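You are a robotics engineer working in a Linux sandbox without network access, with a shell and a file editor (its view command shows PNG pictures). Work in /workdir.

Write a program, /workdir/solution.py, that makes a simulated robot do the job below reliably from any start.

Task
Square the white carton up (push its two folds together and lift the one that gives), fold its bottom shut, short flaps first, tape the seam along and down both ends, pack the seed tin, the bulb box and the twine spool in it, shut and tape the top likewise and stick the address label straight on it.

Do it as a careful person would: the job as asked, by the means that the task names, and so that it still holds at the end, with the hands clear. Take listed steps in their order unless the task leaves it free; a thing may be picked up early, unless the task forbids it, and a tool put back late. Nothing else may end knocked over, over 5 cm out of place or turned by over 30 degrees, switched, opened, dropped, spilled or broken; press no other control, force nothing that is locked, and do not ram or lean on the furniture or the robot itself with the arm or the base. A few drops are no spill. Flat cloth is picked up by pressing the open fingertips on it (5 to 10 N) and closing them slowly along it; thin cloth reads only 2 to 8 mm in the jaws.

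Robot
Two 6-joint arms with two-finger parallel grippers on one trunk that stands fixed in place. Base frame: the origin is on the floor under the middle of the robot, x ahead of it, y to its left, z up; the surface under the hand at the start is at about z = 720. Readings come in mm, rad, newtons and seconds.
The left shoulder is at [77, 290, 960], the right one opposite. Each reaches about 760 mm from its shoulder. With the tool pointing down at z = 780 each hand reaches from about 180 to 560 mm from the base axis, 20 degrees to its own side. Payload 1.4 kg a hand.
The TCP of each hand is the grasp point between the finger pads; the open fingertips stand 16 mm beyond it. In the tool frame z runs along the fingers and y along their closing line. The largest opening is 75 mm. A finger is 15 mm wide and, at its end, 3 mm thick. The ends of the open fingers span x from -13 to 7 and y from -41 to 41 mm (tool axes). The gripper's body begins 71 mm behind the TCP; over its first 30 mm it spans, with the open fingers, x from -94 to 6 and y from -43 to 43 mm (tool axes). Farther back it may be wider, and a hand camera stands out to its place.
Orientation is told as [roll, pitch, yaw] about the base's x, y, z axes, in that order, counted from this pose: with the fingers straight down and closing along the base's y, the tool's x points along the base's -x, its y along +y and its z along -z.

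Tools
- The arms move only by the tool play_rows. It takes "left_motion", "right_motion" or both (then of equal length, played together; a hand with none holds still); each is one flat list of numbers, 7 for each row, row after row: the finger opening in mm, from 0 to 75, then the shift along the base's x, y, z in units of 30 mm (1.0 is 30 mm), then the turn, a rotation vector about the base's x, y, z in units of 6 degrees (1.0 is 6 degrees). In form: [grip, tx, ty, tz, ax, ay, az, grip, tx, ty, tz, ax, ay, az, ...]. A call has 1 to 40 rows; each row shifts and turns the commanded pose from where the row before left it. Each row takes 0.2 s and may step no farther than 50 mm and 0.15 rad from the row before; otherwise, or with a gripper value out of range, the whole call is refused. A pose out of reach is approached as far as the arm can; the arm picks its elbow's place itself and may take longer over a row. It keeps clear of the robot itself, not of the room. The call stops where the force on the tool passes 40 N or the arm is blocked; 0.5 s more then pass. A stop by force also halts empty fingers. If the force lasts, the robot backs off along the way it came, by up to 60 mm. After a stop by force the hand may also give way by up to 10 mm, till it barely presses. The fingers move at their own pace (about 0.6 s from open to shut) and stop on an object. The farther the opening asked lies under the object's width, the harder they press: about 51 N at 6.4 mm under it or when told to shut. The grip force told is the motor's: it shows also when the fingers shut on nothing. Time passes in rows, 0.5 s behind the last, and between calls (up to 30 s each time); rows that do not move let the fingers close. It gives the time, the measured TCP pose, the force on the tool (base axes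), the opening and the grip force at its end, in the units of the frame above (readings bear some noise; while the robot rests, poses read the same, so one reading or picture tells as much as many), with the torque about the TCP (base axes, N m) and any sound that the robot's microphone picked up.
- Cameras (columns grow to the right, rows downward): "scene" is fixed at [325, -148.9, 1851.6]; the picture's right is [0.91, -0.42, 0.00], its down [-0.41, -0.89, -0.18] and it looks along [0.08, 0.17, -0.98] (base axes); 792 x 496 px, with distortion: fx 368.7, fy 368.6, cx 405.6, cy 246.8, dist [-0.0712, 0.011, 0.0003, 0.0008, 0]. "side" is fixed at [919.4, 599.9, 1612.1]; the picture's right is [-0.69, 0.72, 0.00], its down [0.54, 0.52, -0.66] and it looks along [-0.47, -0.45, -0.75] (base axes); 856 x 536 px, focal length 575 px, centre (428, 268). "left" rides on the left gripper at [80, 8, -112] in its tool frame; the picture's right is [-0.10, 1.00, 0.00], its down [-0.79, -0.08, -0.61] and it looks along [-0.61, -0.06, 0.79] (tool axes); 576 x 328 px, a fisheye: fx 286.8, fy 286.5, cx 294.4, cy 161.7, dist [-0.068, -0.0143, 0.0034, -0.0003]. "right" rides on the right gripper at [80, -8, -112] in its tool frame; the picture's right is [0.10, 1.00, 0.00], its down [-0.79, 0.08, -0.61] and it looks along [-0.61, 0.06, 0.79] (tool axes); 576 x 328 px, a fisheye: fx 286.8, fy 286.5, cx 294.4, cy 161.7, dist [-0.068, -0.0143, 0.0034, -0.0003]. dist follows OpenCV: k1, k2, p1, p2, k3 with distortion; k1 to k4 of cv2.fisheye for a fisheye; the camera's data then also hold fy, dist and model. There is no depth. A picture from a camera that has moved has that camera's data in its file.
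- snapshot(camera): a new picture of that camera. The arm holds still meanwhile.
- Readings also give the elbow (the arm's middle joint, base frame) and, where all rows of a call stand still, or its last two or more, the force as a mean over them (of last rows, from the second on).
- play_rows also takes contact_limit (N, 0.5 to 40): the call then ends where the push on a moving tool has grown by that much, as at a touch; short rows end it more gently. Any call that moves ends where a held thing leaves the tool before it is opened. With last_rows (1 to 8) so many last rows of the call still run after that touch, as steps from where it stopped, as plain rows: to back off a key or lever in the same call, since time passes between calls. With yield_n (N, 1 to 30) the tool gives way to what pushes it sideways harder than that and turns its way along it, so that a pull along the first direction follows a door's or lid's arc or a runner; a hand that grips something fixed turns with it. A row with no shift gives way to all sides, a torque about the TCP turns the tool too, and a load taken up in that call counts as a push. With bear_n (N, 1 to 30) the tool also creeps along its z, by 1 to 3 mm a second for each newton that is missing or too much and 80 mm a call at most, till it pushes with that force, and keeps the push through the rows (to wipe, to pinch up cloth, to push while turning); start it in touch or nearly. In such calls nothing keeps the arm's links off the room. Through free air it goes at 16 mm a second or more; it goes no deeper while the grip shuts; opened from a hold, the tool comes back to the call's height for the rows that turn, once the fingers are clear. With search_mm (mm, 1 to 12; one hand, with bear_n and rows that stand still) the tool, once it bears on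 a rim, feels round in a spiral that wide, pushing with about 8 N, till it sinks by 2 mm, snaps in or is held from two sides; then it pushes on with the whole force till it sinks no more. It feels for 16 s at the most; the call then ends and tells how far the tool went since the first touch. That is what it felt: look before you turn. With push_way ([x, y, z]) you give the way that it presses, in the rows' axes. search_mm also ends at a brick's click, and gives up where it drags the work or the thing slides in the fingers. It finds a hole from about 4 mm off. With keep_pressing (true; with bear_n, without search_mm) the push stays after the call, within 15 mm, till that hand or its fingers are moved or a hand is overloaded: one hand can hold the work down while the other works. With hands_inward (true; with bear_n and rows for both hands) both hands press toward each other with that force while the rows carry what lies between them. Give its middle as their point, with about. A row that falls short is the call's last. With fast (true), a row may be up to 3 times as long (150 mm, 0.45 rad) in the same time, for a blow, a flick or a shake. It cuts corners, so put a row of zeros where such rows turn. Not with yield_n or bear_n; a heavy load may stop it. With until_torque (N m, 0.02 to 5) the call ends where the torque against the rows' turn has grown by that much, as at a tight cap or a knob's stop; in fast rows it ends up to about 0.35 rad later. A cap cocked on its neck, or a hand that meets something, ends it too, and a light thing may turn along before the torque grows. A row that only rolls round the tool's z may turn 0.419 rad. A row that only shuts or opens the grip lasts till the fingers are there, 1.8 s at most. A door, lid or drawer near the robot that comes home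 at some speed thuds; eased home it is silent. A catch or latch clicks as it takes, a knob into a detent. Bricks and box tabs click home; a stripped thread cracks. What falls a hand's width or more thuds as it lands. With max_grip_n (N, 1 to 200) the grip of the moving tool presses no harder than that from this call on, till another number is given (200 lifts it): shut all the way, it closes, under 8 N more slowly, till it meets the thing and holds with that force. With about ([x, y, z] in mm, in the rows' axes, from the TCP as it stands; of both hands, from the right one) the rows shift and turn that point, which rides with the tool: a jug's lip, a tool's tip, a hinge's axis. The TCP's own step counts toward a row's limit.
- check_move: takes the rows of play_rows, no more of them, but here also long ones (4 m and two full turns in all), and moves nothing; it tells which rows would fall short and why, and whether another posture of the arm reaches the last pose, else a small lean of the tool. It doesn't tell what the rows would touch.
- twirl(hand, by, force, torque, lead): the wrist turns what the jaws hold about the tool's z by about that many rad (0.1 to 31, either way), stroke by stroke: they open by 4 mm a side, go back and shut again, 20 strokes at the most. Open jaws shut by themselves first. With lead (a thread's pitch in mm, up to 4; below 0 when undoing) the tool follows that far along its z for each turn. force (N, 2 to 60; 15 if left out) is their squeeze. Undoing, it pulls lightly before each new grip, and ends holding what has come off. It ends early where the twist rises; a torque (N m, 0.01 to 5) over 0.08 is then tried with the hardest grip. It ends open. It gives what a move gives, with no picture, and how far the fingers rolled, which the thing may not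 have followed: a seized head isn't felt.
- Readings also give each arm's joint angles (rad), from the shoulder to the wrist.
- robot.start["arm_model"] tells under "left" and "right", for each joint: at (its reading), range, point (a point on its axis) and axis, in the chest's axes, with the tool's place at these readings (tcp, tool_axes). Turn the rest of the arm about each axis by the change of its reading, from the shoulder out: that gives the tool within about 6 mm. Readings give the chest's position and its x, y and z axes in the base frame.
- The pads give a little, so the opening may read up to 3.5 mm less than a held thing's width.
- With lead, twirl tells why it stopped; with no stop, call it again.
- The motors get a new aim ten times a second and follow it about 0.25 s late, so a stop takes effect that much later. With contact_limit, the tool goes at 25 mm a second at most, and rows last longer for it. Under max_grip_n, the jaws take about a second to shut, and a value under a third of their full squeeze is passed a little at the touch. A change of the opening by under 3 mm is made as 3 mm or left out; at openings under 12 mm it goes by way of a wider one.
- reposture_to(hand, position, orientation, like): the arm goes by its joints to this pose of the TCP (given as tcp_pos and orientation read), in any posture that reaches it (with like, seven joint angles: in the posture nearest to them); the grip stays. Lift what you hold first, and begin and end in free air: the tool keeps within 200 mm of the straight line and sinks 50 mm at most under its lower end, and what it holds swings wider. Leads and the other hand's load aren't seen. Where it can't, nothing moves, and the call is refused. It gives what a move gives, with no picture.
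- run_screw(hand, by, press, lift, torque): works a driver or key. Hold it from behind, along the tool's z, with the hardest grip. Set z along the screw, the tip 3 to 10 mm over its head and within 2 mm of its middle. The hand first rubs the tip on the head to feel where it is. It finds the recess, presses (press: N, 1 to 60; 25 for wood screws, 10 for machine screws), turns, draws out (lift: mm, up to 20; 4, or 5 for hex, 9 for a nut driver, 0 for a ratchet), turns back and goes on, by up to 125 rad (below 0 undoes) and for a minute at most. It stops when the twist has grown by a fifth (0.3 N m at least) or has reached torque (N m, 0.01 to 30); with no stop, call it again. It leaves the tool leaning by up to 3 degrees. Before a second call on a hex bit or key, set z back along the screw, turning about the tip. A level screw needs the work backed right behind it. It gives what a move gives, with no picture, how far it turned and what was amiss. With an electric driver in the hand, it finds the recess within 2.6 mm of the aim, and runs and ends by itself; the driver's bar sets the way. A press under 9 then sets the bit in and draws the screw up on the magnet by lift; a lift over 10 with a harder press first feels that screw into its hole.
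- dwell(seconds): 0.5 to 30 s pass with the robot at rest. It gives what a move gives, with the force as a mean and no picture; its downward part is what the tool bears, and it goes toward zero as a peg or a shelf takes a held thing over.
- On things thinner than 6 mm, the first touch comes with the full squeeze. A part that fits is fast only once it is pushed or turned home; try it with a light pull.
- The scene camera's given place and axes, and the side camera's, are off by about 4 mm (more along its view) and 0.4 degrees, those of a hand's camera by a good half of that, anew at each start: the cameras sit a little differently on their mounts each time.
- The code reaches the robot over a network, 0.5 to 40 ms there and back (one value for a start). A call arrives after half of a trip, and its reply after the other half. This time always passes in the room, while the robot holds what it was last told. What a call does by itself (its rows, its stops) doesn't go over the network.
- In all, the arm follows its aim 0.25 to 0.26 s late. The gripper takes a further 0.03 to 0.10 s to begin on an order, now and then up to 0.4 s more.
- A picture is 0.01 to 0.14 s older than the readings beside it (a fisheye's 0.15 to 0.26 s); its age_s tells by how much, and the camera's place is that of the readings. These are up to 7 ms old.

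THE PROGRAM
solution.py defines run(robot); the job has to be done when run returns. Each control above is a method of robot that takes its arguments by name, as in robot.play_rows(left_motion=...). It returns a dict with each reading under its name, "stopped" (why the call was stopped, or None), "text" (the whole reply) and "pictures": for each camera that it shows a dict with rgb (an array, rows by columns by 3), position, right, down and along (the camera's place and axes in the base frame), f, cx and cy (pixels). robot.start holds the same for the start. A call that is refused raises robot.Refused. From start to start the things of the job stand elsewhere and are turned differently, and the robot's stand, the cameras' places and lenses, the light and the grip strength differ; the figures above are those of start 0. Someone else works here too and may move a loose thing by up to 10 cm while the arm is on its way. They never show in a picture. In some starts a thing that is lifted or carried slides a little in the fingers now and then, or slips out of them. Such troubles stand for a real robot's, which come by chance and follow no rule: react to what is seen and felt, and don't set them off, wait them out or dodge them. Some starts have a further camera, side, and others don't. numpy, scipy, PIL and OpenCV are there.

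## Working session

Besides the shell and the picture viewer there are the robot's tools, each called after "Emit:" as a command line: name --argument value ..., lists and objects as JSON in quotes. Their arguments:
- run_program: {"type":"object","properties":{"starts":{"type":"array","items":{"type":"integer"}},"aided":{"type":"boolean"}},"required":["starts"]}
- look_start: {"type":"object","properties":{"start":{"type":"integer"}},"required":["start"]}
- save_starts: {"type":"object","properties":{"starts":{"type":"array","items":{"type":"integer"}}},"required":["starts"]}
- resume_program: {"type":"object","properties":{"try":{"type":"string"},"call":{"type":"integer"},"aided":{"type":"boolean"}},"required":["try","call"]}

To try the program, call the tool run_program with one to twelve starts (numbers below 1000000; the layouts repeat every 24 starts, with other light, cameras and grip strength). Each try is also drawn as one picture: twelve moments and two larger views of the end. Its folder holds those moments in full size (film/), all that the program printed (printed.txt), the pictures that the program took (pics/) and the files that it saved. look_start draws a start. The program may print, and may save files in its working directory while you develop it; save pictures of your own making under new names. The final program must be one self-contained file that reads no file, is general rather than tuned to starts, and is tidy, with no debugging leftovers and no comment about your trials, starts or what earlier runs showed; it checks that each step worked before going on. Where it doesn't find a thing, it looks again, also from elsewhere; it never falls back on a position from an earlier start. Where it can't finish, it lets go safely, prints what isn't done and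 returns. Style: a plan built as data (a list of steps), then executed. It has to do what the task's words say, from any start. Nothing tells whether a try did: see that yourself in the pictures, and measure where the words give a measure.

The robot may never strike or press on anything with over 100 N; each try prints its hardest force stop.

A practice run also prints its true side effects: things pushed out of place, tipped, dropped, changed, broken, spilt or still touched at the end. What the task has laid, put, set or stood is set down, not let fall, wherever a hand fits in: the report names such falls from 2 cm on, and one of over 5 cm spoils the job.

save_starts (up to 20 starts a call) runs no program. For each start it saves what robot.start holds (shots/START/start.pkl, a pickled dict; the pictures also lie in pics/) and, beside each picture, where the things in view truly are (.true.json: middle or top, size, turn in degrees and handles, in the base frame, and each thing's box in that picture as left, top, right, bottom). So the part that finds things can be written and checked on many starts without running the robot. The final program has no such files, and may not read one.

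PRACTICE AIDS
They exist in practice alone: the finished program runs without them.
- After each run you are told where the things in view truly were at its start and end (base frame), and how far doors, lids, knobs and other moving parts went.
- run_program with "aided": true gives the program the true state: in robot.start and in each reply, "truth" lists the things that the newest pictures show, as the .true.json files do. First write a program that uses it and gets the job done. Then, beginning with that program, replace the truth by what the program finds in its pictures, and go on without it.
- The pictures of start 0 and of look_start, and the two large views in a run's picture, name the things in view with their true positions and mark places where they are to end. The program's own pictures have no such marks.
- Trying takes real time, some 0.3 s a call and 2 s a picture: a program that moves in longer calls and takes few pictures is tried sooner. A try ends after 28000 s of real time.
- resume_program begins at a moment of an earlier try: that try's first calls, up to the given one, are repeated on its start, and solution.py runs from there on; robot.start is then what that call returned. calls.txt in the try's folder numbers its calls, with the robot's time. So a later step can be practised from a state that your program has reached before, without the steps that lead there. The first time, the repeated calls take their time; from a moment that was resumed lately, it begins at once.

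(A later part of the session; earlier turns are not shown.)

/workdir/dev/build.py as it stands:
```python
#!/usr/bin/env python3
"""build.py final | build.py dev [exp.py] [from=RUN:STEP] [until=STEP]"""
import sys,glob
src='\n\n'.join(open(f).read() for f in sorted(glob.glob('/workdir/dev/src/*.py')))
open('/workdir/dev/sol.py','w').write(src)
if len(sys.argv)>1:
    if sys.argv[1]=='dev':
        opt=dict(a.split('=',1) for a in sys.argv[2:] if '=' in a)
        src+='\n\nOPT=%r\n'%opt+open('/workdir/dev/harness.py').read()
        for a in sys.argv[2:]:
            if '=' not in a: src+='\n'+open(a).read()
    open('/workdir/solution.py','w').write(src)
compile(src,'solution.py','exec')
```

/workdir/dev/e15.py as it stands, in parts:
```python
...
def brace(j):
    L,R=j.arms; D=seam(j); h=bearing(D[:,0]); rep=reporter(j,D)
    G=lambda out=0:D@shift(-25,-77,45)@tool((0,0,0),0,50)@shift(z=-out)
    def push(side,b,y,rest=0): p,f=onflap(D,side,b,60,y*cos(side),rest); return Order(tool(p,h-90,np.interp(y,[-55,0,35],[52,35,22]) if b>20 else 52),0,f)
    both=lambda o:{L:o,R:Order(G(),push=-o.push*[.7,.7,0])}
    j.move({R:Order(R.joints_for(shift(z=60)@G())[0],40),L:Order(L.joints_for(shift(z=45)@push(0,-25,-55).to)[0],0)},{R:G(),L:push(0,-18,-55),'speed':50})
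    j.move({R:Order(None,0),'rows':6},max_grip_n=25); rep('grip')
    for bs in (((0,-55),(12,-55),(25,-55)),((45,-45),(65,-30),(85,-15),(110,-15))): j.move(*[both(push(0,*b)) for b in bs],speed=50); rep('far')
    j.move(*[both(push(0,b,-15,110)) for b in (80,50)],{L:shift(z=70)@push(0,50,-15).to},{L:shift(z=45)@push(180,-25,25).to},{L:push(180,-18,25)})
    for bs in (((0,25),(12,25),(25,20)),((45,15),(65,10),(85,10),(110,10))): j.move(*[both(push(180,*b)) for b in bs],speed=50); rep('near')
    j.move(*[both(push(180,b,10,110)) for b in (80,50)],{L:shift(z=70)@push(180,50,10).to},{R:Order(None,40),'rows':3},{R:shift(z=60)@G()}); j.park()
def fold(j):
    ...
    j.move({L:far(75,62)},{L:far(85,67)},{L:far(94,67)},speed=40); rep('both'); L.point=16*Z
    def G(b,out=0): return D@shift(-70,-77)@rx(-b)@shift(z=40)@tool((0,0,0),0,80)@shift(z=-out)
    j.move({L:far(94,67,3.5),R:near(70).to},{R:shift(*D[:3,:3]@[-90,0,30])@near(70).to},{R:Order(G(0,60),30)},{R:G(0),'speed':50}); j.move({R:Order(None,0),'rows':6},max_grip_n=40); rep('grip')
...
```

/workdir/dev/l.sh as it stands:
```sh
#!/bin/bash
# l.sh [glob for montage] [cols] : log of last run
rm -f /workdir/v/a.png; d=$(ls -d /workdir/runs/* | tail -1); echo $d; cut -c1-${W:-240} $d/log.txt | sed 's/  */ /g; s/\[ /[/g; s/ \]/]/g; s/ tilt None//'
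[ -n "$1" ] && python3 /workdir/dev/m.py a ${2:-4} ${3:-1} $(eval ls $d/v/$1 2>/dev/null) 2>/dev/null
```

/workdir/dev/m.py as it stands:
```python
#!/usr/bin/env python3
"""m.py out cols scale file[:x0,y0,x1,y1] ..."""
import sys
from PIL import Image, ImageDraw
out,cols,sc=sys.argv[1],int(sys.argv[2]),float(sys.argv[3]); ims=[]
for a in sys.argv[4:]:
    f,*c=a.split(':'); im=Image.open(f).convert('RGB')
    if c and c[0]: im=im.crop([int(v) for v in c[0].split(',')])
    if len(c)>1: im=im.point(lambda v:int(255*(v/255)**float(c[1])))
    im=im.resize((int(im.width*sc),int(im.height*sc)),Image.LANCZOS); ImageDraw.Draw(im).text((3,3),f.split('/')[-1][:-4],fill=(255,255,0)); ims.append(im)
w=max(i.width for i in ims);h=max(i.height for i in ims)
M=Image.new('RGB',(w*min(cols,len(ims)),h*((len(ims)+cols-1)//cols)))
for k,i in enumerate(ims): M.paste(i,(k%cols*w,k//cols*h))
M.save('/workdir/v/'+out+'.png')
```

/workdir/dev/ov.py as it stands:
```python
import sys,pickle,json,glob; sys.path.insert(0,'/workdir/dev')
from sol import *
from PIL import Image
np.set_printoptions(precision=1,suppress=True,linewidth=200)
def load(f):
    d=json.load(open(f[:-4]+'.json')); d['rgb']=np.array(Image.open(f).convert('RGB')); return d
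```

```bash
cd /workdir; cat dev/e5.py dev/e7.py dev/e11.py dev/e12.py; cat dev/src/30_flat.py
```

```text
def drag(j):
  for N in (4,7):
    j.see_flat(); F=j.flat; G=on_table(520,40,-90); log('flat',F[:2,3],bearing(F[:,0]))
    if norm((G-F)[:2,3])<8: break
    spot={a:carry(inverse(F),F[:3,3]+[0,a.side*100,8]) for a in j.arms}
    way={a:unit(carry(G,spot[a])-carry(F,spot[a])) for a in j.arms}
    def hands(F,z,f=0,g=0): return {a:Order(tool(carry(F,spot[a])+z*Z,-a.side*28,20),0,-f*Z+g*way[a]) for a in j.arms}
    j.move({a:Order(a.joints_for(o.to)[0],0) for a,o in hands(F,120).items()},hands(F,15),{**hands(F,0,N),'speed':20}); st(j,'press')
    j.move({**hands(F,0,N,N*.5),'rows':2},hands(G,0,N,N*.5),speed=40); st(j,'dragged');tr(j,'inside',tag='drag',cams=('side',))
    j.move(hands(G,0),hands(G,100)); j.park()
def hook(F,x,z,t,y=-40,w=70):
    # inner tip of the rear finger at (x,z); fingers lean toward -x
    return F@shift(x,y,z)@tool((0,0,0),180,t,-90)@shift(0,w/2,0)
def loosen(j):
    j.see_flat(); F=j.flat; L,R=j.arms; ex=F[:3,0]
    R.point=np.array([0,-35,16.])
    def rep(*a): log(*a,carry(inverse(F),L.tip),carry(inverse(F),R.tip),L.force,R.force)
    hl=lambda y,z: F@tool((-70,y,z),90,32,-90); hr=lambda x,z,t=17: hook(F,x,z,t)
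    log(carry(inverse(F)@hr(195,0),[[0,-35,16],[0,35,16],[-94,0,-65]]))
    j.move({L:Order(L.joints_for(hl(-140,140))[0],0),R:Order(R.joints_for(hr(192,120))[0],70)},{L:hl(-140,30),R:hr(192,30)},{L:hl(-135,7.5),R:hr(192,8),'speed':50}); rep('down'); j.settle(L); rep('settled')
    j.move({L:hl(-118,7.5)},speed=15); rep('in')
    j.move({L:Order(hl(-118,4),push=-12*Z),R:Order(hr(190,1),push=-2*Z),'rows':4}); rep('pin'); tr(j,'inside',tag='pin',cams=('side',))
    d=-ex
    leg=lambda a,f:{R:Order(hr(28+150*cos(a),150*sin(a)-a*.1,np.interp(a,[0,30,90,140],[17,30,40,50])),push=f*d)}
    j.move({L:Order(hl(-118,4),push=-16*Z-2*d),R:Order(hr(176,1),push=6*d-1*Z),'rows':6}); rep('press')
    j.move(leg(7,5),leg(18,5),speed=25); rep('up'); tr(j,'angles','inside',cams=('side',))
    j.move(*[leg(a,f) for a,f in ((32,4),(50,3))],speed=40); now=50
    for a,back in ((139,75),):
        j.move(*[leg(b,2) for b in np.linspace(now,a,5)[1:]],speed=70); T=tr(j,'angles',tag=f'a{a}',cams=('side',))
        j.move(*[leg(b,0) for b in np.linspace(a,back,5)[1:]],speed=70); now=back; rep('back'); tr(j,'angles',tag=f'back{back}',cams=('side',))
    j.move({R:shift(z=80)@R.goal}); tr(j,'angles',cams=('side',)); tr(j,'angles',cams=('side',))
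    j.move({L:hl(-135,15)},{L:hl(-160,100)},speed=60); j.park();  tr(j,'angles','white carton',tag='free')


def grab(C,a,gap,p,yc=0,zc=0,f=0,beta=35):
    # C: frame of the carton's middle, x toward the right wall, y away from the robot, z up
    P=C@shift(-a.side*(105+gap),yc,zc)@rx(90-p)@tool((0,0,0),90-a.side*90,90-beta)
    return Order(P,72,f*a.side*C[:3,0])
def tip(j):
  for attempt in range(1):
    T=tr(j,'white carton','angles'); t=T['white carton']; L,R=j.arms; R.point=16*Z
    if t['tilt']>45: return
    C=SPY.W@shift(*t['centre'][:2],TABLE+76)@rz(t['yaw'])
    both=lambda C,gap,f=0,dx=0:{a:grab(C@shift(dx),a,gap,24,0,8,f) for a in j.arms}
    j.move({a:Order(a.joints_for(shift(z=160)@o.to)[0],72) for a,o in both(C,50,dx=16).items()})
    j.move(both(C,40,dx=16),{**both(C,3,dx=16),'speed':40},{**both(C,0,14,dx=16),'rows':4}); st(j,'held'); C=C@shift(16)
    G=shift(450,0,TABLE+126)@rz(-90)@rx(-90)
    for u in (0,10,20,30,45,60,75,90):
        P=nudged(C,difference(C,G)*u/90); P[2,3]=TABLE+76*cos(u)+127*sin(u)+22
        j.move(both(P,0,14),speed=50); log(u,L.lag,R.lag); tr(j,'angles','white carton',tag='turn')
        if norm(L.tip-R.tip)<195: break
    else: P=shift(z=4)@G; j.move(both(P,0,14),speed=20)
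    j.move({**both(P,0,0),'rows':3},both(P,45),speed=30); tr(j,'angles','white carton',tag='set',cams=('side',))
    j.move(both(shift(-20,0,30)@P,80)); j.park()
    tr(j,'white carton','angles',tag='end')
STEPS=[('begin',Job.begin),('cal',Job.calibrate_arms),('gauge',gauge),('drag',drag),('loosen',loosen),('tip',tip)]
def pinch(C,a,p,corner=90,out=0,up=-8,grip=None):
    # C: carton frame; hand on the bottom short flap, p = pitch relative to the tube's axis
    return Order(C@rx(90)@shift(-a.side*105)@ry(90-corner)@shift(0,-97,up)@tool((0,0,0),90,90-p)@shift(z=-out),grip)
def stand(j):
    T=tr(j,'white carton','angles'); t=T['white carton']; L,R=j.arms; R.point=16*Z; w=79
    B=SPY.W@shift(*t['centre'][:2],TABLE+1.5)@rz(t['yaw'])
    C0=B@shift(75*cos(w),0,75*sin(w))@rx(-90); C=B@shift(0,0,75)@rx(-90)
    for a in j.arms:
        for out in (0,50):
            q,m=a.joints_for(pinch(C0,a,27,w,out).to); log(m,gap(a.shape(q,40),carton_panels(C0,w)))
    j.move({a:Order(a.joints_for(shift(0,a.side*60,130)@pinch(C0,a,40,w,70).to)[0],40) for a in j.arms},{a:pinch(C0,a,30,w,50) for a in j.arms},{**{a:pinch(C0,a,27,w) for a in j.arms},'speed':50})
    j.move({**{a:Order(None,0) for a in j.arms},'rows':6},max_grip_n=25); st(j,'held'); tr(j,'angles','white carton',tag='held',cams=('side',))
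    G=shift(450,0,TABLE+126)@rz(-90)@rx(-179.9)
    def at(u,h=6):
        P=nudged(C,difference(C,G)*u/90); P[2,3]=TABLE+76*cos(u)+127*sin(u)+h; return P
    for a in j.arms: a.load=(0.85,np.array([0,0,100.]))
    for u in (0,15,30,48):
        j.move({a:pinch(at(u),a,27) for a in j.arms},speed=50); log(u,L.lag,R.lag); tr(j,'angles','white carton',tag='turn',cams=('side',))
    j.move({a:pinch(at(48,0),a,27) for a in j.arms},speed=30)
    for a in j.arms:
        j.move({a:Order(None,25),'rows':3},{a:pinch(at(48,0),a,-20)},speed=100); j.move({a:Order(None,0),'rows':6}); st(j)
    tr(j,'angles','white carton',tag='re',cams=('side',))
    for u in (60,75,90):
        j.move({a:pinch(at(u),a,-20) for a in j.arms},speed=50); log(u,L.lag,R.lag); tr(j,'angles','white carton',tag='turn',cams=('side',))
    for a in j.arms: a.load=(0,np.array([0,0,100.]))
    j.move({a:pinch(at(90,0),a,-20) for a in j.arms},{**{a:Order(None,50) for a in j.arms},'rows':3},speed=30); j.move({a:shift(z=50)@pinch(at(90,0),a,-30).to for a in j.arms}); j.park(); tr(j,'angles','white carton',tag='free')
STEPS=[('x',None)]*5+[('stand',stand)]
FOCUS=[520,300,820]; FOCUS_R=260
def grasp(phi,u,flip,deep=0): return shift(u-141,HANDLE,-deep)@rz(180*flip)@ry(-phi)@ry(180)
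def gunat(D,s,z,th): return D@shift(s,0,z)@ry(-th)@rz(180)@rx(90)
def take(j,G,g):
    L=j.left; P=G@g; log('margin',L.joints_for(P)[1])
    j.move({L:Order(L.joints_for(shift(z=90)@P)[0],50)},{L:shift(z=40)@P}); j.settle(L); j.move({L:P},speed=60); j.settle(L); st(j,'at')
    j.move({L:Order(None,0),'rows':6},max_grip_n=200); st(j,'shut')
def put(j,G,g):
    L=j.left; P=G@g; log('margin',L.joints_for(P)[1])
    j.move({L:shift(z=70)@P},{L:shift(z=15)@P}); L.load=(0,np.zeros(3)); j.move({L:P,'speed':25},{L:Order(None,50),'rows':4},{L:shift(z=90)@P})
def regrasp(j):
    L,R=j.arms; G=SPY.W@shift(598,292,749)@rz(7)@shift(141,-50); g=grasp(15,-65,0); g2=grasp(-10,-42,1)
    take(j,G,g); j.move({L:shift(z=70)@G@g},speed=50); st(j,'lift'); tr(j,'red tape gun',tag='lift',cams=('scene','side','left'))
    j.move({L:shift(z=110)@G@g},speed=50); j.wait(); a=L.aim-L.joints; st(j,'up'); j.move({L:shift(z=70)@G@g},speed=50); j.wait(); st(j,'down'); log(np.degrees(a),np.degrees(L.aim-L.joints))
    L.load=(3.5,carry(inverse(g),[-115,40,0]))
    G2=shift(500,390,749)@rz(-75)@shift(191,-HANDLE); put(j,G2,g); tr(j,'red tape gun',tag='put'); log('want',carry(G2,[-141,50,0]))
    take(j,G2,g2); L.load=(3.5,carry(inverse(g2),[-115,40,0])); j.move({L:shift(z=100)@G2@g2},speed=50); st(j,'lift'); tr(j,'red tape gun',tag='lift2',cams=('scene','side','left'))
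    log('want',carry(L.pose@inverse(g2),[-141,50,0]))
STEPS=[('x',None)]*7+[('regrasp',regrasp)]
FOCUS=[520,300,820]; FOCUS_R=260
def grasp(phi,u,flip,deep=0): return shift(u-141,HANDLE,-deep)@rz(180*flip)@ry(-phi)@ry(180)
def gunat(D,s,z,th): return D@shift(s,0,z)@ry(-th)@rz(180)@rx(90)
def take(j,G,g):
    L=j.left; P=G@g; log('margin',L.joints_for(P)[1])
    j.move({L:Order(L.joints_for(shift(z=90)@P)[0],50)},{L:shift(z=40)@P}); j.settle(L); j.move({L:P},speed=60); j.settle(L); st(j,'at')
    j.move({L:Order(None,0),'rows':6},max_grip_n=200); st(j,'shut')
def put(j,G,g):
    L=j.left; P=G@g; log('margin',L.joints_for(P)[1])
    j.move({L:shift(z=70)@P},{L:shift(z=15)@P}); L.load=(0,np.zeros(3)); j.move({L:P,'speed':25},{L:Order(None,50),'rows':4},{L:shift(z=90)@P})
def regrasp(j):
    L,R=j.arms; G=SPY.W@shift(598,292,749)@rz(7)@shift(141,-50); g=grasp(15,-65,0); g2=grasp(-10,-42,1)
    take(j,G,g); L.load=(4,carry(inverse(g),[-125,42,0])); j.move({L:shift(z=70)@G@g},speed=50); st(j,'lift')
    G2=shift(530,405,749)@rz(-62)@shift(191,-HANDLE); put(j,G2,g); tr(j,'red tape gun',tag='put'); log('want',carry(G2,[-141,50,0]))
    take(j,G2,g2); L.load=(4,carry(inverse(g2),[-125,42,0])); j.move({L:shift(z=150)@G2@g2},speed=50); st(j,'lift')
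def test(j):
    global FOCUS,FOCUS_R
    FOCUS=[500,100,770]; FOCUS_R=170
    L,R=j.arms; g=grasp(-10,-42,1); L.point=carry(inverse(g),[0,0,0])
    D=shift(520,20,TABLE)@rz(90); ex=D[:3,0]
    H=lambda z:tool((520,-135,TABLE+z),50,35)
    j.move({R:Order(R.joints_for(H(100))[0],0)},{R:H(25)},{R:Order(H(6),push=-12*Z),'speed':20})
    def go(s,z,th,fz=0,fs=0,speed=40,tag=None):
        j.move({L:Order(gunat(D,s,z,th)@g,push=fs*ex-fz*Z),'rows':2},speed=speed)
        G=inverse(D)@L.pose@inverse(g); log((s,z,th,fz,fs),'at',G[:3,3],'th',round(bearing([-G[0,0],-G[2,0]]),1),'F',L.force@D[:3,:3],L.width)
        if tag: tr(j,'red tape gun','inside',tag=tag); log('   model',carry(L.pose@inverse(g),[-141,50,0]))
    j.move({L:L.joints_for(gunat(D,100,150,40)@g)[0]}); go(0,60,45,speed=100); go(0,30,45)
    go(0,10,45,5,speed=15); go(20,10,45,5); go(40,10,45,5); go(70,10,45,5,tag='70'); go(120,10,45,5); go(120,10,90,4); go(120,10,115,4,tag='115'); go(120,10,122,4); go(135,10,122,4,tag='122'); go(150,60,100,0,tag='up'); go(160,150,80,0,tag='up')
STEPS=[('x',None)]*4+[('regrasp',regrasp),('test',test)]
# ---------------------------------------------------------------- the flat carton, and calibration on it
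# Its frame: x from the fold that stays on the table to the fold that gives, y toward the top flaps.

def flat_features():
    """Points on the flat carton's outline and dark lines: place, outward normal, is it a line."""
    lines = [((-180, -42), (-180, 42), -X, 0), ((180.3, -45), (180.3, 45), X, 0), ((-31, -40), (-31, 40), X, 1)]
    for s in (1, -1):
        lines += [((-172, s * 122.6), (-38, s * 122.6), s * Y, 0), ((-24, s * 126.7), (172, s * 126.7), s * Y, 0),
                  ((-176.9, s * 54), (-176.9, s * 118), -X, 0), ((177, s * 56), (177, s * 122), X, 0),
                  ((-31.1, s * 56), (-31.1, s * 118), X, 1),
                  ((-170, s * 46.8), (-40, s * 46.8), Y, 1), ((-20, s * 50.7), (170, s * 50.7), Y, 1)]
    rows = []
    for start, end, normal, dark in lines:
        for x, y in np.linspace(start, end, int(norm(np.subtract(end, start)) / 7)):
            rows.append([x, y, np.interp(x, [-180, -30], [7, 12.3]), *normal, dark])
    rows = np.array(rows)
    return rows[:, :3], rows[:, 3:6], rows[:, 6] > 0


FLAT_POINTS, FLAT_NORMALS, FLAT_LINES = flat_features()
FLAT_SLOTS = FLAT_LINES & (abs(FLAT_POINTS[:, 1]) > 55)


def match_flat(picture, camera, flat, reach):
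    """Where the flat carton's features show, within some pixels of where they are expected."""
    points, outward = carry(flat, FLAT_POINTS), FLAT_NORMALS @ flat[:3, :3].T
    values, pixels, normals, usable = picture.profiles(points, np.cross(outward, Z), outward, reach + 3, camera)
    strength = np.where(FLAT_LINES[:, None], (values[:, 24:] + values[:, :-24]) / 2 - values[:, 12:-12],
                        values[:, 10:-14] - values[:, 14:-10])
    best = strength.argmax(1)
    found = usable & (strength.max(1) > 2.5) & (best > 0) & (best < strength.shape[1] - 1)
    if reach > 6 or not picture.fisheye:
        found &= ~FLAT_LINES | FLAT_SLOTS
    else:   # a cut edge that faces the camera shows its thickness
        found &= FLAT_LINES | (((camera[:3, 3] - points) * outward).sum(1) < 0) | (FLAT_NORMALS[:, 1] != 0)
    return FLAT_POINTS[found], pixels[np.arange(len(best)), best + 12][found], normals[found]


def fit_flat(picture, poses, start, reaches):
    """Fit numbers from which poses() makes the camera's and the flat carton's pose."""
    for reach in reaches:
        points, pixels, normals = match_flat(picture, *poses(start), reach)

        def misfit(x):
            camera, flat = poses(x)
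            return np.r_[((picture.project(carry(flat, points), camera) - pixels) * normals).sum(1),
                         (x - start) * reach / 300]
        fit = least_squares(misfit, start, loss="cauchy", f_scale=reach / 6, max_nfev=15)
        start = fit.x
    return fit, int((abs(fit.fun[:-len(start)]) < 0.8).sum())


def find_flat(picture):
    """The flat carton's pose in a picture from above, or None."""
    xs, ys = np.arange(50, 900, 4.0), np.arange(-520, 520, 4.0)
    view = picture.colours(grid(shift(z=TABLE + 10), xs, ys)).min(2).astype(np.float32)
    view = cv2.GaussianBlur(np.log(view + 20), (0, 0), 0.8)
    slopes = [cv2.Sobel(view, -1, *order) / 8 for order in ((1, 0), (0, 1))]
    damping = np.hypot(*slopes) + 0.04
    layers = [slope / damping for slope in slopes] + [np.clip(4 * (cv2.medianBlur(view, 5) - view), 0, 0.5)]
    best = (-np.inf,)
    for yaw in range(-180, 180, 2):
        cells = np.round(carry(rz(yaw), FLAT_POINTS)[:, :2] / 4).astype(int) + 56
        weights = np.c_[-carry(rz(yaw), FLAT_NORMALS)[:, :2] * ~FLAT_LINES[:, None], 3 * FLAT_SLOTS]
        score = 0
        for layer, weight in zip(layers, weights.T):
            kernel = np.zeros((113, 113), np.float32)
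            np.add.at(kernel, (cells[:, 1], cells[:, 0]), weight)
            score = score + cv2.filter2D(layer, -1, kernel)
        row, column = np.unravel_index(score.argmax(), score.shape)
        best = max(best, (score.max(), xs[column], ys[row], yaw))
    fit, count = fit_flat(picture, lambda x: (picture.pose, on_table(*x)), np.array(best[1:]), (5, 3, 2))
    return on_table(*fit.x) if count > 90 else None


def locate_camera(picture, flat):
    """A hand camera's true pose from its view of the flat carton, and the weight of each direction; or None."""
    best = (0, None)
    for lean in [(0, 0)] + [(x, y) for x in (-4, 0, 4) for y in (-4, 0, 4) if x or y]:
        fit, count = fit_flat(picture, lambda x: (nudged(picture.pose, x), flat), np.array([0, 0, 0, *lean, 0.0]),
                              (28, 20, 12, 8, 5, 3, 2))
        if count > best[0]:
            best = count, fit
        if count > 150:
            break
    count, fit = best
    if count < 100:
        return None
    spread = inverse(fit.jac.T @ fit.jac) + np.diag([0.6, 0.6, 0.6, 0.15, 0.15, 0.15]) ** 2
    return nudged(picture.pose, fit.x), np.linalg.cholesky(inverse(spread)).T


def fingertip_pixels(arm, picture, backdrop):
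    """Where the tips of the open fingers show against the brightest backdrop seen."""
    tips = []
    for tip in ([6, -39.3, 15], [6, 39.3, 15]):
        u, v = picture.project(tip, arm.mount).astype(int)
        patch = cv2.resize(backdrop[v - 25:v + 45, u - 30:u + 30], None, fx=4, fy=4, interpolation=cv2.INTER_CUBIC)
        labels, _ = ndimage.label(patch < np.percentile(patch, [4, 60]).mean())
        rows, columns = np.nonzero(labels == np.bincount(labels[labels > 0]).argmax())
        end = rows < rows.min() + 12
        tips.append((tip, np.array([u - 30, v - 25]) + (np.array([columns[end].mean(), rows.min()]) - 1.5) / 4))
    return tips


def calibrate(arm, views, flat):
    """Fit the arm's errors to its camera's views (picture, joint angles) of the flat carton."""
    backdrop = np.max([picture.grey for picture, _ in views], 0)
    usable = ndimage.binary_erosion(backdrop > 0.55 * np.percentile(backdrop, 85), iterations=2).astype(np.uint8)
    lens = views[0][0]
    tips = fingertip_pixels(arm, lens, backdrop)
    usual = np.array([1, 1, 1, 3, 3, 3, 12, 12, 8, 2.5, 2.5, 2.5, 0.3, 0.3, 0.3])
    sights = []

    def misfit(errors):
        mount = nudged(arm.mount, errors[9:])
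        return np.concatenate([errors / usual] + [(lens.project(tip, mount) - pixel) / 0.7 for tip, pixel in tips]
                              + [weight @ difference(seen, arm.camera_pose(bent, errors))
                                 for bent, seen, weight in sights])
    for picture, bent in views:
        picture.usable, picture.pose = usable, arm.camera_pose(bent)
        found = locate_camera(picture, flat)
        if found:
            sights.append((bent, *found))
            arm.errors = least_squares(misfit, arm.errors, loss="soft_l1", f_scale=2).x
    return len(sights) >= 5 and np.median(abs(misfit(arm.errors))) < 2
```

```bash
cd /workdir; python3 dev/build.py dev dev/e15.py from=055_start9:7; python3 dev/dry.py 'seam=lambda *a,**k: shift(496,25,TABLE+176.5)@rz(41)'; cat dev/s3.py
```

```text
line 774 brace margin 0.63 apart 7 [array([40., 31., 71., 52., 85., -8.]), array([24., 21., 97., 10., 75., -9.])]
line 774 brace margin 0.71 apart 6 [array([37., 31., 74., 47., 84., -9.]), array([24., 21., 97., 10., 75., -9.])]
line 774 brace margin 0.81 apart 5 [array([ 36.,  31.,  77.,  42.,  83., -11.]), array([24., 21., 97., 10., 75., -9.])]
line 774 brace margin 0.88 apart 4 [array([ 35.,  32.,  80.,  38.,  82., -11.]), array([24., 21., 97., 10., 75., -9.])]
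line 774 brace margin 0.97 apart 5 [array([ 35.,  33.,  84.,  32.,  82., -11.]), array([24., 21., 97., 10., 75., -9.])]
line 775 brace margin 0.86 apart 4 [array([ 35.,  32.,  80.,  39.,  82., -11.]), array([24., 21., 97., 10., 75., -9.])]
line 775 brace margin 0.77 apart 5 [array([ 37.,  30.,  76.,  44.,  83., -10.]), array([24., 21., 97., 10., 75., -9.])]
line 775 brace margin 0.48 apart 3 [array([ 37.,  32.,  58.,  61.,  83., -10.]), array([24., 21., 97., 10., 75., -9.])]
line 775 brace margin 0.48 apart 5 [array([ 37.,  32.,  58.,  61.,  83., -10.]), array([24., 19., 86., 23., 75., -9.])]
line 786 fold margin -0.03 apart 45 [array([ 39.,  31., 149., -90.,  95., -68.])]
line 789 fold margin 0.04 apart 127 [array([ 21.,   4., 118.,   7.,  67., -16.]), array([ 38.,  28., 149., -86.,  94., -63.])]
line 789 fold margin 0.04 apart 123 [array([ 22.,   7., 116.,   6.,  68., -15.]), array([ 38.,  28., 149., -86.,  94., -63.])]
line 789 fold margin 0.04 apart 111 [array([ 24.,  11., 113.,   5.,  69., -14.]), array([ 38.,  28., 149., -86.,  94., -63.])]
line 789 fold margin 0.04 apart 100 [array([ 24.,  14., 111.,   4.,  69., -14.]), array([ 38.,  28., 149., -86.,  94., -63.])]
line 789 fold margin 0.04 apart 91 [array([ 25.,  16., 110.,   1.,  70., -13.]), array([ 38.,  28., 149., -86.,  94., -63.])]
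line 789 fold margin 0.04 apart 85 [array([ 25.,  19., 111.,  -1.,  70., -13.]), array([ 38.,  28., 149., -86.,  94., -63.])]
line 789 fold margin 0.04 apart 83 [array([ 26.,  21., 112.,  -5.,  70., -13.]), array([ 38.,  28., 149., -86.,  94., -63.])]
line 790 fold margin 0.04 apart 84 [array([ 25.,  18., 110.,  -0.,  70., -13.]), array([ 38.,  28., 149., -86.,  94., -63.])]
line 790 fold margin 0.04 apart 89 [array([ 25.,  15., 111.,   3.,  70., -14.]), array([ 38.,  28., 149., -86.,  94., -63.])]
line 790 fold margin 0.04 apart 101 [array([ 23.,  10., 113.,   6.,  69., -15.]), array([ 38.,  28., 149., -86.,  94., -63.])]
line 790 fold margin 0.04 apart 118 [array([ 23.,   6., 103.,  19.,  69., -15.]), array([ 38.,  28., 149., -86.,  94., -63.])]
[]
from ov import *
import itertools
L,R=Arm('left',1),Arm('right',-1)
def grasp(phi,u,flip): return shift(u-141,HANDLE,0)@rz(180*flip)@ry(-phi)@ry(180)
def gun(D,s,z,th): return D@shift(s,0,z)@ry(-th)@rz(180)@rx(90)
BODY=[block(np.eye(4),(-100,153),(-400,400),(800,955))]
g=grasp(-10,-42,1)
for (cx,cy),psi in itertools.product(((470,-30),(470,40),(510,0)),(35,45,55,70)):
    m=9
    for top in (824,899):
        D=shift(cx,cy,top)@rz(psi)
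        for s,z,th in ((-130,-45,80),(-110,12,80),(-40,12,80),(119,0,30),(119,-45,30),(119,-45,55)):
            q,k=L.solve(gun(D,s,z,th)@g); m=min(m,k,gap(L.shape(q,21),BODY)/100)
    out=[]
    for th1 in (55,70,90):
        obs={}
        for top in (824,899):
            D=shift(cx,cy,top)@rz(psi); o=[]
            for s,z in ((-135,-45),(-110,12),(-60,12)):
                G=gun(D,s,z,th1); o+=[moved(G,GUN_SHAPE),L.shape(L.solve(G@g)[0],21)]
            obs[top]=np.vstack(o)
        res=[]
        for s,b,t in itertools.product((-10,20,50,80),range(30,91,10),range(45,81,10)):
            sc=9;dd=999;kk=9
            for top in (899,824):
                D=shift(cx,cy,top)@rz(psi); q,k=R.solve(D@shift(s,15)@tool((0,0,0),b,t,0)); kk=min(kk,k)
                if k<0.12: sc=-9;break
                S=R.shape(q,0); d=apart(S,obs[top]); dd=min(dd,d); sc=dd
            res.append((round(float(sc)),round(float(kk),2),s,b,t))
        out.append((th1,max(res)))
    print(cx,cy,psi,round(m,2),out)
```

```bash
cd /workdir; sed -i 's/D@shift(-25,-77,45)@tool((0,0,0),0,50)/D@shift(-50,-77,45)@tool((0,0,0),0,66)/; s/@shift(z=40)@tool((0,0,0),0,80)/@shift(z=40)@tool((0,0,0),0,70)/' dev/e15.py; python3 dev/build.py dev dev/e15.py from=055_start9:7; python3 dev/dry.py 'seam=lambda *a,**k: shift(496,25,TABLE+176.5)@rz(41)'
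```

```text
line 774 brace margin 0.63 apart 7 [array([40., 31., 71., 52., 85., -8.]), array([ 21.,  11., 123., -23.,  70.,  -6.])]
line 774 brace margin 0.71 apart 6 [array([37., 31., 74., 47., 84., -9.]), array([ 21.,  11., 123., -23.,  70.,  -6.])]
line 774 brace margin 0.81 apart 5 [array([ 36.,  31.,  77.,  42.,  83., -11.]), array([ 21.,  11., 123., -23.,  70.,  -6.])]
line 774 brace margin 0.88 apart 11 [array([ 35.,  32.,  80.,  38.,  82., -11.]), array([ 21.,  11., 123., -23.,  70.,  -6.])]
line 775 brace margin 0.77 apart 5 [array([ 37.,  30.,  76.,  44.,  83., -10.]), array([ 21.,  11., 123., -23.,  70.,  -6.])]
line 775 brace margin 0.48 apart 7 [array([ 37.,  32.,  58.,  61.,  83., -10.]), array([ 21.,  11., 123., -23.,  70.,  -6.])]
line 775 brace margin 0.48 apart 6 [array([ 37.,  32.,  58.,  61.,  83., -10.]), array([ 21.,   6., 114.,  -9.,  70.,  -6.])]
[]
```

Emit:
resume_program --try "055_start9" --call 124 --aided true

```text
start 9: the program ran to its end; ended at 281 s after 42 calls; force stops 0; side effects: none; picture: runs/060_start9/film.png
truly, at the start (base frame, mm): white carton middle [463.0, 48.0, 722.0], turned -80.0 degrees; seed tin middle [467.0, -377.0, 734.0], turned -94.0 degrees; white carton inside top [419.0, 40.0, 798.0], turned -80.0 degrees; bulb box middle [556.0, -482.0, 740.0], turned -179.0 degrees; twine spool middle [499.0, 547.0, 740.0], turned 79.0 degrees; address label middle [635.0, -251.0, 795.0], turned -99.0 degrees; red tape gun middle [598.0, 292.0, 749.0], turned 7.0 degrees
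truly, at the end (base frame, mm): white carton middle [506.0, -110.0, 915.0], turned -173.0 degrees; seed tin middle [467.0, -377.0, 734.0], turned -94.0 degrees; white carton inside top [516.0, -185.0, 868.0], turned -173.0 degrees; bulb box middle [556.0, -482.0, 740.0], turned -179.0 degrees; twine spool middle [499.0, 547.0, 740.0], turned 79.0 degrees; address label middle [635.0, -251.0, 795.0], turned -99.0 degrees; white carton right bottom flap middle [420.0, -231.0, 885.0], turned to 20.3 degrees (shut 90.0, open 0.0); white carton right wall middle [397.0, -159.0, 847.0], turned to 84.3 degrees (shut 90.0, open 0.0); white carton back bottom flap middle [510.0, -261.0, 821.0], turned to -1.4 degrees (shut 90.0, open 0.0)
truly, parts that move: white carton left bottom flap turns from 90 (shut) to 0 (open) degrees: -0.2 at the start, -0.2 to 91.1 on the way, 45.7 at the end; white carton back bottom flap turns from 90 (shut) to 0 (open) degrees: 0.4 at the start, -5.1 to 1.4 on the way, -1.4 at the end; white carton right bottom flap turns from 90 (shut) to 0 (open) degrees: 1.5 at the start, -1.3 to 33.4 on the way, 20.3 at the end; white carton left wall turns from 90 (shut) to 0 (open) degrees: 87.3 at the start, 74.7 to 92.9 on the way, 89.1 at the end; white carton back wall turns from 90 (shut) to 0 (open) degrees: 92.7 at the start, 82.2 to 105.3 on the way, 94.9 at the end; white carton right wall turns from 90 (shut) to 0 (open) degrees: 87.3 at the start, 74.7 to 97.8 on the way, 84.3 at the end; white carton front bottom flap turns from 90 (shut) to 0 (open) degrees: 0.2 at the start, -13 to 1.3 on the way, -1.5 at the end; white carton left top flap turns from 90 (shut) to 0 (open) degrees: -0 at the start, -0 to -0 on the way, 0 at the end
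```

```bash
cd /workdir; dev/l.sh '*.png' 6 0.65
```

```text
/workdir/runs/060_start9
[124 200s] == step 7 brace
[126 200s] #0 look | inside [498.9 27.2 891.] yaw -139.0 
[128 211s] grip [129.1 -54.1 47.6] [-1.2 -0.9 5.1] [-46.1 -74.6 52.] [-4. -2.3 -7.1]
[129 211s] #1 grip bb=0.6 bt=1.4 bw=96.3 lw=83.7 rb=1.3 rw=83.7 | inside [501.9 35.2 891.] yaw -138.0 
[130 213s] far [89. -54.8 51.3] [-5.1 -0.2 0.9] [-45.3 -72.7 52.4] [-4.7 -4.3 -7.5]
[131 213s] #2 far bt=1.3 bw=87.1 lb=16.2 lw=92.9 rb=1.3 rw=92.9 | inside [482.8 20.2 891.] yaw -138.0 
[132 216s] far [61.2 -23.2 -3.4] [-12.1 8.2 -17.8] [-45.9 -70.9 52.2] [-4.1 -6. -7.3]
[133 216s] #3 far bt=-1.1 bw=89.5 fb=1.1 ft=2.9 lb=91.1 lw=90.5 rb=1.3 rw=90.5 | inside [479.9 27.2 891.] yaw -135.0 
[135 224s] near [-90.7 27.7 52.9] [6.9 -7.7 -0.7] [-46.5 -78.7 51.5] [-3.6 1.7 -6.6]
[136 224s] #4 near bb=0.9 bt=3.1 bw=102 fb=-9.4 lb=46.1 lw=78 rw=78 | inside [520.9 39.2 891.] yaw -140.0 
[137 228s] near [-99.5 1.2 11.6] [50.4 8.7 -32.8] [-47.8 -92.2 51.1] [-2.3 15.2 -6.3]
[138 228s] #5 near bb=1.4 bt=10.8 bw=105.3 fb=-13 ft=-2.1 lb=46.1 lw=74.7 rb=-1.3 rw=74.7 | inside [545.9 28.2 891.] yaw -144.0 
[140 237s] == step 8 fold
[142 237s] #6 look | inside [517.9 32.2 891.] yaw -151.0 
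[144 245s] half [65.9 7.1 35.4] [-9.2 2.8 -8.9] [-33.8 -23.9 47.4] [-27.8 -1.2 -54.3]
[145 245s] #7 half bt=-1 bw=95.4 fb=-2.5 ft=1.2 lb=48.6 lw=84.6 rb=24.2 rw=84.6
[146 247s] both [53.8 4.2 16.4] [-14.3 5.7 -21.5] [-33.5 -23.8 46.8] [-28.1 -1.2 -53.8]
[147 247s] #8 both bt=-0.8 bw=94.1 fb=-4.6 ft=0.9 lb=70 lw=85.9 rb=24.6 rw=85.9
[149 254s] grip [8.3 7.2 4.2] [-7.8 2.8 -9.4] [-62.8 -76.7 57.4] [-7.2 -0.3 -17.6]
[150 254s] #9 grip bb=-1.3 bw=92.9 fb=-1.5 ft=0.6 lb=73.7 lw=87.1 rb=0.6 rw=87.1
[151 257s] roll [7.9 8.7 3.1] [-7.4 1.2 -8.3] [-58.5 -65.1 71.6] [-11.6 8. -37.1]
[153 257s] #10 roll bb=-1.3 bt=-0.9 bw=90.9 fb=-1.5 ft=2.6 lb=75.1 lw=89.1 rb=6.2 rw=89.1
[154 260s] roll [6.6 13.4 0.9] [-6.1 -3.4 -6.1] [-56.5 -41.7 84.9] [-13.5 2.3 -71.3]
[156 260s] #11 roll bb=-1.3 bt=-3.1 bw=90.3 fb=-1.7 ft=7.5 lb=78.5 rb=25.7 rw=89.7
[157 264s] out [4. 101.7 50.5] [-4. -6.3 6.7] [-56.6 -38.6 85.] [-13.5 -0.8 -71.4]
[158 264s] #12 out bb=-1.3 bt=-1.6 bw=90.8 fb=-1.5 ft=9.5 lb=46 rb=26.3 rw=89.2 | inside [485.8 15.2 891.] yaw -145.0 
[159 266s] left [-1.7 58.2 37.1] [1.7 -8.6 16.4] [-56.8 -35.2 82.4] [-13.3 -5.6 -65.6]
[160 266s] #13 left bb=-5.1 bt=-0.7 bw=82.2 fb=-1.6 ft=6.8 lb=46 rb=28.2 rw=97.8 | inside [482.8 -11.8 891.] yaw -158.0 
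[161 268s] left [-6.2 38.5 -9.1] [6.2 -21.5 12.1] [-59.2 -45.4 78.7] [-10.8 4.6 -61.9]
[162 268s] #14 left bb=-5 bt=3.6 bw=82.3 fb=-2.9 ft=1.5 lb=45.9 rb=33.4 rw=97.7 | inside [481.8 -28.8 891.] yaw -164.0 
[166 281s] #15 look bb=-1.4 rb=20.3 rw=84.3 | inside [509.6 -183.8 868.] yaw -173.0 
[166 281s] == end 9
```

View /workdir/v/a.png

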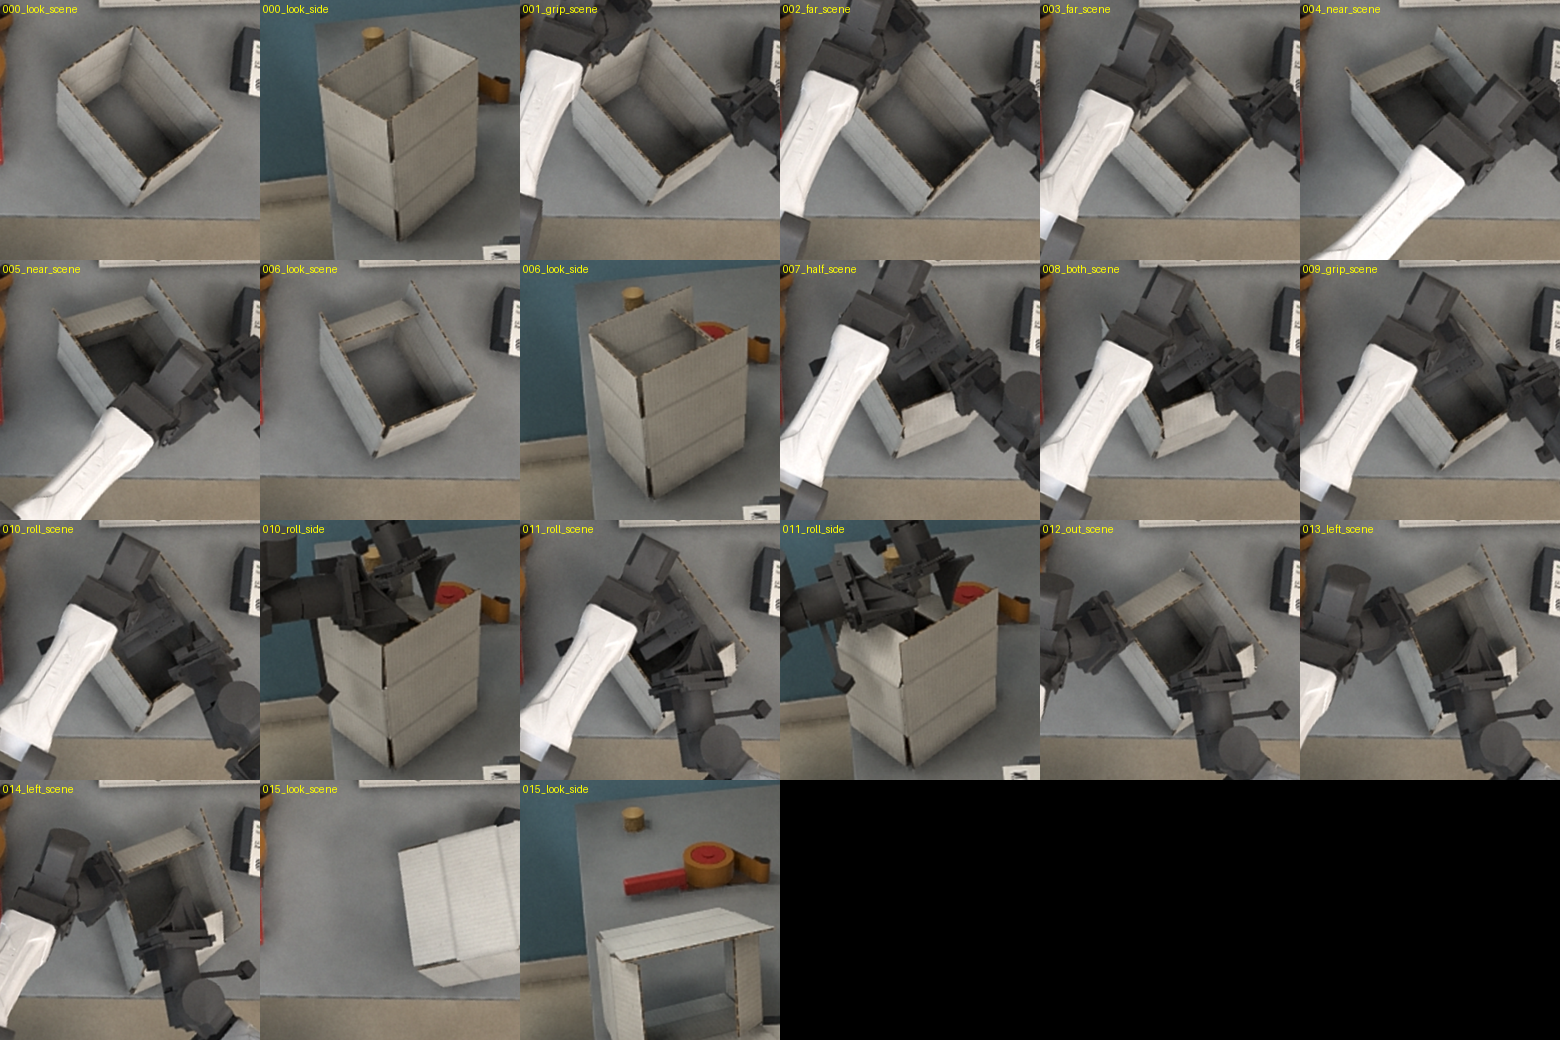

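```bash
cd /workdir; cat dev/e8.py; for r in 046 047 048 049; do echo $r; grep '#' runs/${r}_start9/log.txt | cut -c1-150; done
```

```text
def short(j):
    L,R=j.arms; D=shift(436.8,1.7,TABLE+176.5)@rz(1)
    at=lambda b,r=55:{a:Order(D@shift(0,a.side*(105-r*sin(b)+4*cos(b)),-3.5+r*cos(b)+4*sin(b))@tool((0,0,0),-90*a.side,np.interp(b,[0,90],[50,38])),0) for a in j.arms}
    j.move({a:Order(a.joints_for(shift(z=50)@o.to)[0],0) for a,o in at(-35).items()},at(-20))
    for b in (30,60,90,110,130):
        j.move(*[at(c) for c in np.linspace(-15,b,7)[1:]],speed=60); st(j); tr(j,'angles','white carton',tag=f'f{b}',cams=('side',))
        j.move(*[at(c) for c in np.linspace(b,-15,7)[1:]],speed=80); tr(j,'angles',tag=f'off',cams=('side',))
    j.wait(20); tr(j,'angles',tag=f'off',cams=('side',))
    j.move({a:shift(z=40)@a.goal for a in j.arms}); j.park(); tr(j,'angles','white carton',tag='free')
STEPS=[('x',None)]*6+[('short',short)]
046
[119 187s] #0 f30 bw=93.2 ft=1.4 lb=14.3 lw=86.8 rb=14.1 rw=86.8 | white carton [362.8   4.4 846. ] yaw -89.0 tilt 90 [796.0, 897.0]
[121 189s] #1 off bw=93.2 ft=1.4 lb=1.4 lw=86.8 rb=1.4 rw=86.8
[123 193s] #2 f60 bw=93.4 ft=1.4 lb=45.5 lw=86.6 rb=43.6 rw=86.6 | white carton [362.8   4.4 846. ] yaw -89.0 tilt 90 [796.0, 897.0]
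[125 195s] #3 off bw=93.9 ft=1.5 lb=20.5 lw=86.1 rb=19.5 rw=86.1
[127 199s] #4 f90 bb=-1.5 bw=92.9 fb=-1.5 lb=76 lw=87.1 rb=75.6 rw=87.1 | white carton [363.8   3.3 846. ] yaw -89.0 tilt 90 [796.0, 897.0]
[129 203s] #5 off bb=-1.5 bt=1.6 bw=92.9 fb=-1.5 lb=37.7 lw=87.1 rb=37.4 rw=87.1
[131 207s] #6 f110 bb=-1.5 bw=92.5 fb=-1.5 ft=-0.7 lb=97.6 lw=87.5 rb=95.9 rw=87.5 | white carton [366.8   3.3 846. ] yaw -89.0 tilt 90 [796.0, 897.0]
[133 210s] #7 off bb=-1.5 bw=92.7 fb=-1.5 ft=2 lb=49.6 lw=87.3 rb=48.5 rw=87.3
[135 214s] #8 f130 bb=-1.5 bt=3 bw=92.5 fb=-1.5 lb=112.7 lw=87.5 rb=111.1 rw=87.5 | white carton [362.8   3.4 846. ] yaw -89.0 tilt 90 [796.0, 897.0]
[137 218s] #9 off bb=-1.5 bt=1.7 bw=92.6 fb=-1.5 lb=57.9 lw=87.4 rb=57.1 rw=87.4
[139 239s] #10 off bb=-1.5 bt=1.7 bw=92.6 fb=-1.5 lb=57.9 lw=87.4 rb=57.1 rw=87.4
[143 245s] #11 free | white carton [360.8   3.4 846. ] yaw -89.0 tilt 90 [796.0, 897.0]
047
[145 245s] #0 gun
048
[146 251s] #0 g
049
[147 253s] #0 f15 bb=4.8 bt=0.8 bw=90.1 fb=4.8 lb=57.9 lw=89.9 rb=57.1 rw=89.9 | white carton [357.8  13.4 846. ] yaw -101.0 tilt 90 [796.0, 897.0]
[150 254s] #1 f35 bb=4.9 bt=1.1 bw=90.1 fb=4.9 ft=-1.1 lb=57.9 lw=89.9 rb=57.1 rw=89.9 | white carton [360.8  13.4 846. ] yaw -103.0 tilt 90 [796.0, 8
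[153 256s] #2 f60 bb=4.9 bt=6.4 bw=90.1 fb=4.9 ft=-7.9 lb=57.9 lw=89.9 rb=57.1 rw=89.9 | white carton [369.8  10.3 846. ] yaw -104.0 tilt 90 [795.0, 8
[156 259s] #3 f90 bb=4.9 bt=18.5 bw=90.1 fb=4.9 ft=-20 lb=57.9 lw=89.9 rb=57.2 rw=89.9 | white carton [384.8   7.3 843. ] yaw -104.0 tilt 90 [792.0, 8
[159 263s] #4 off bb=1.5 bt=4 bw=92.1 fb=1.4 ft=-5.9 lb=57.9 lw=87.9 rb=57 rw=87.9
[163 270s] #5 free | white carton [362.8  12.4 846. ] yaw -103.0 tilt 90 [796.0, 897.0]
```

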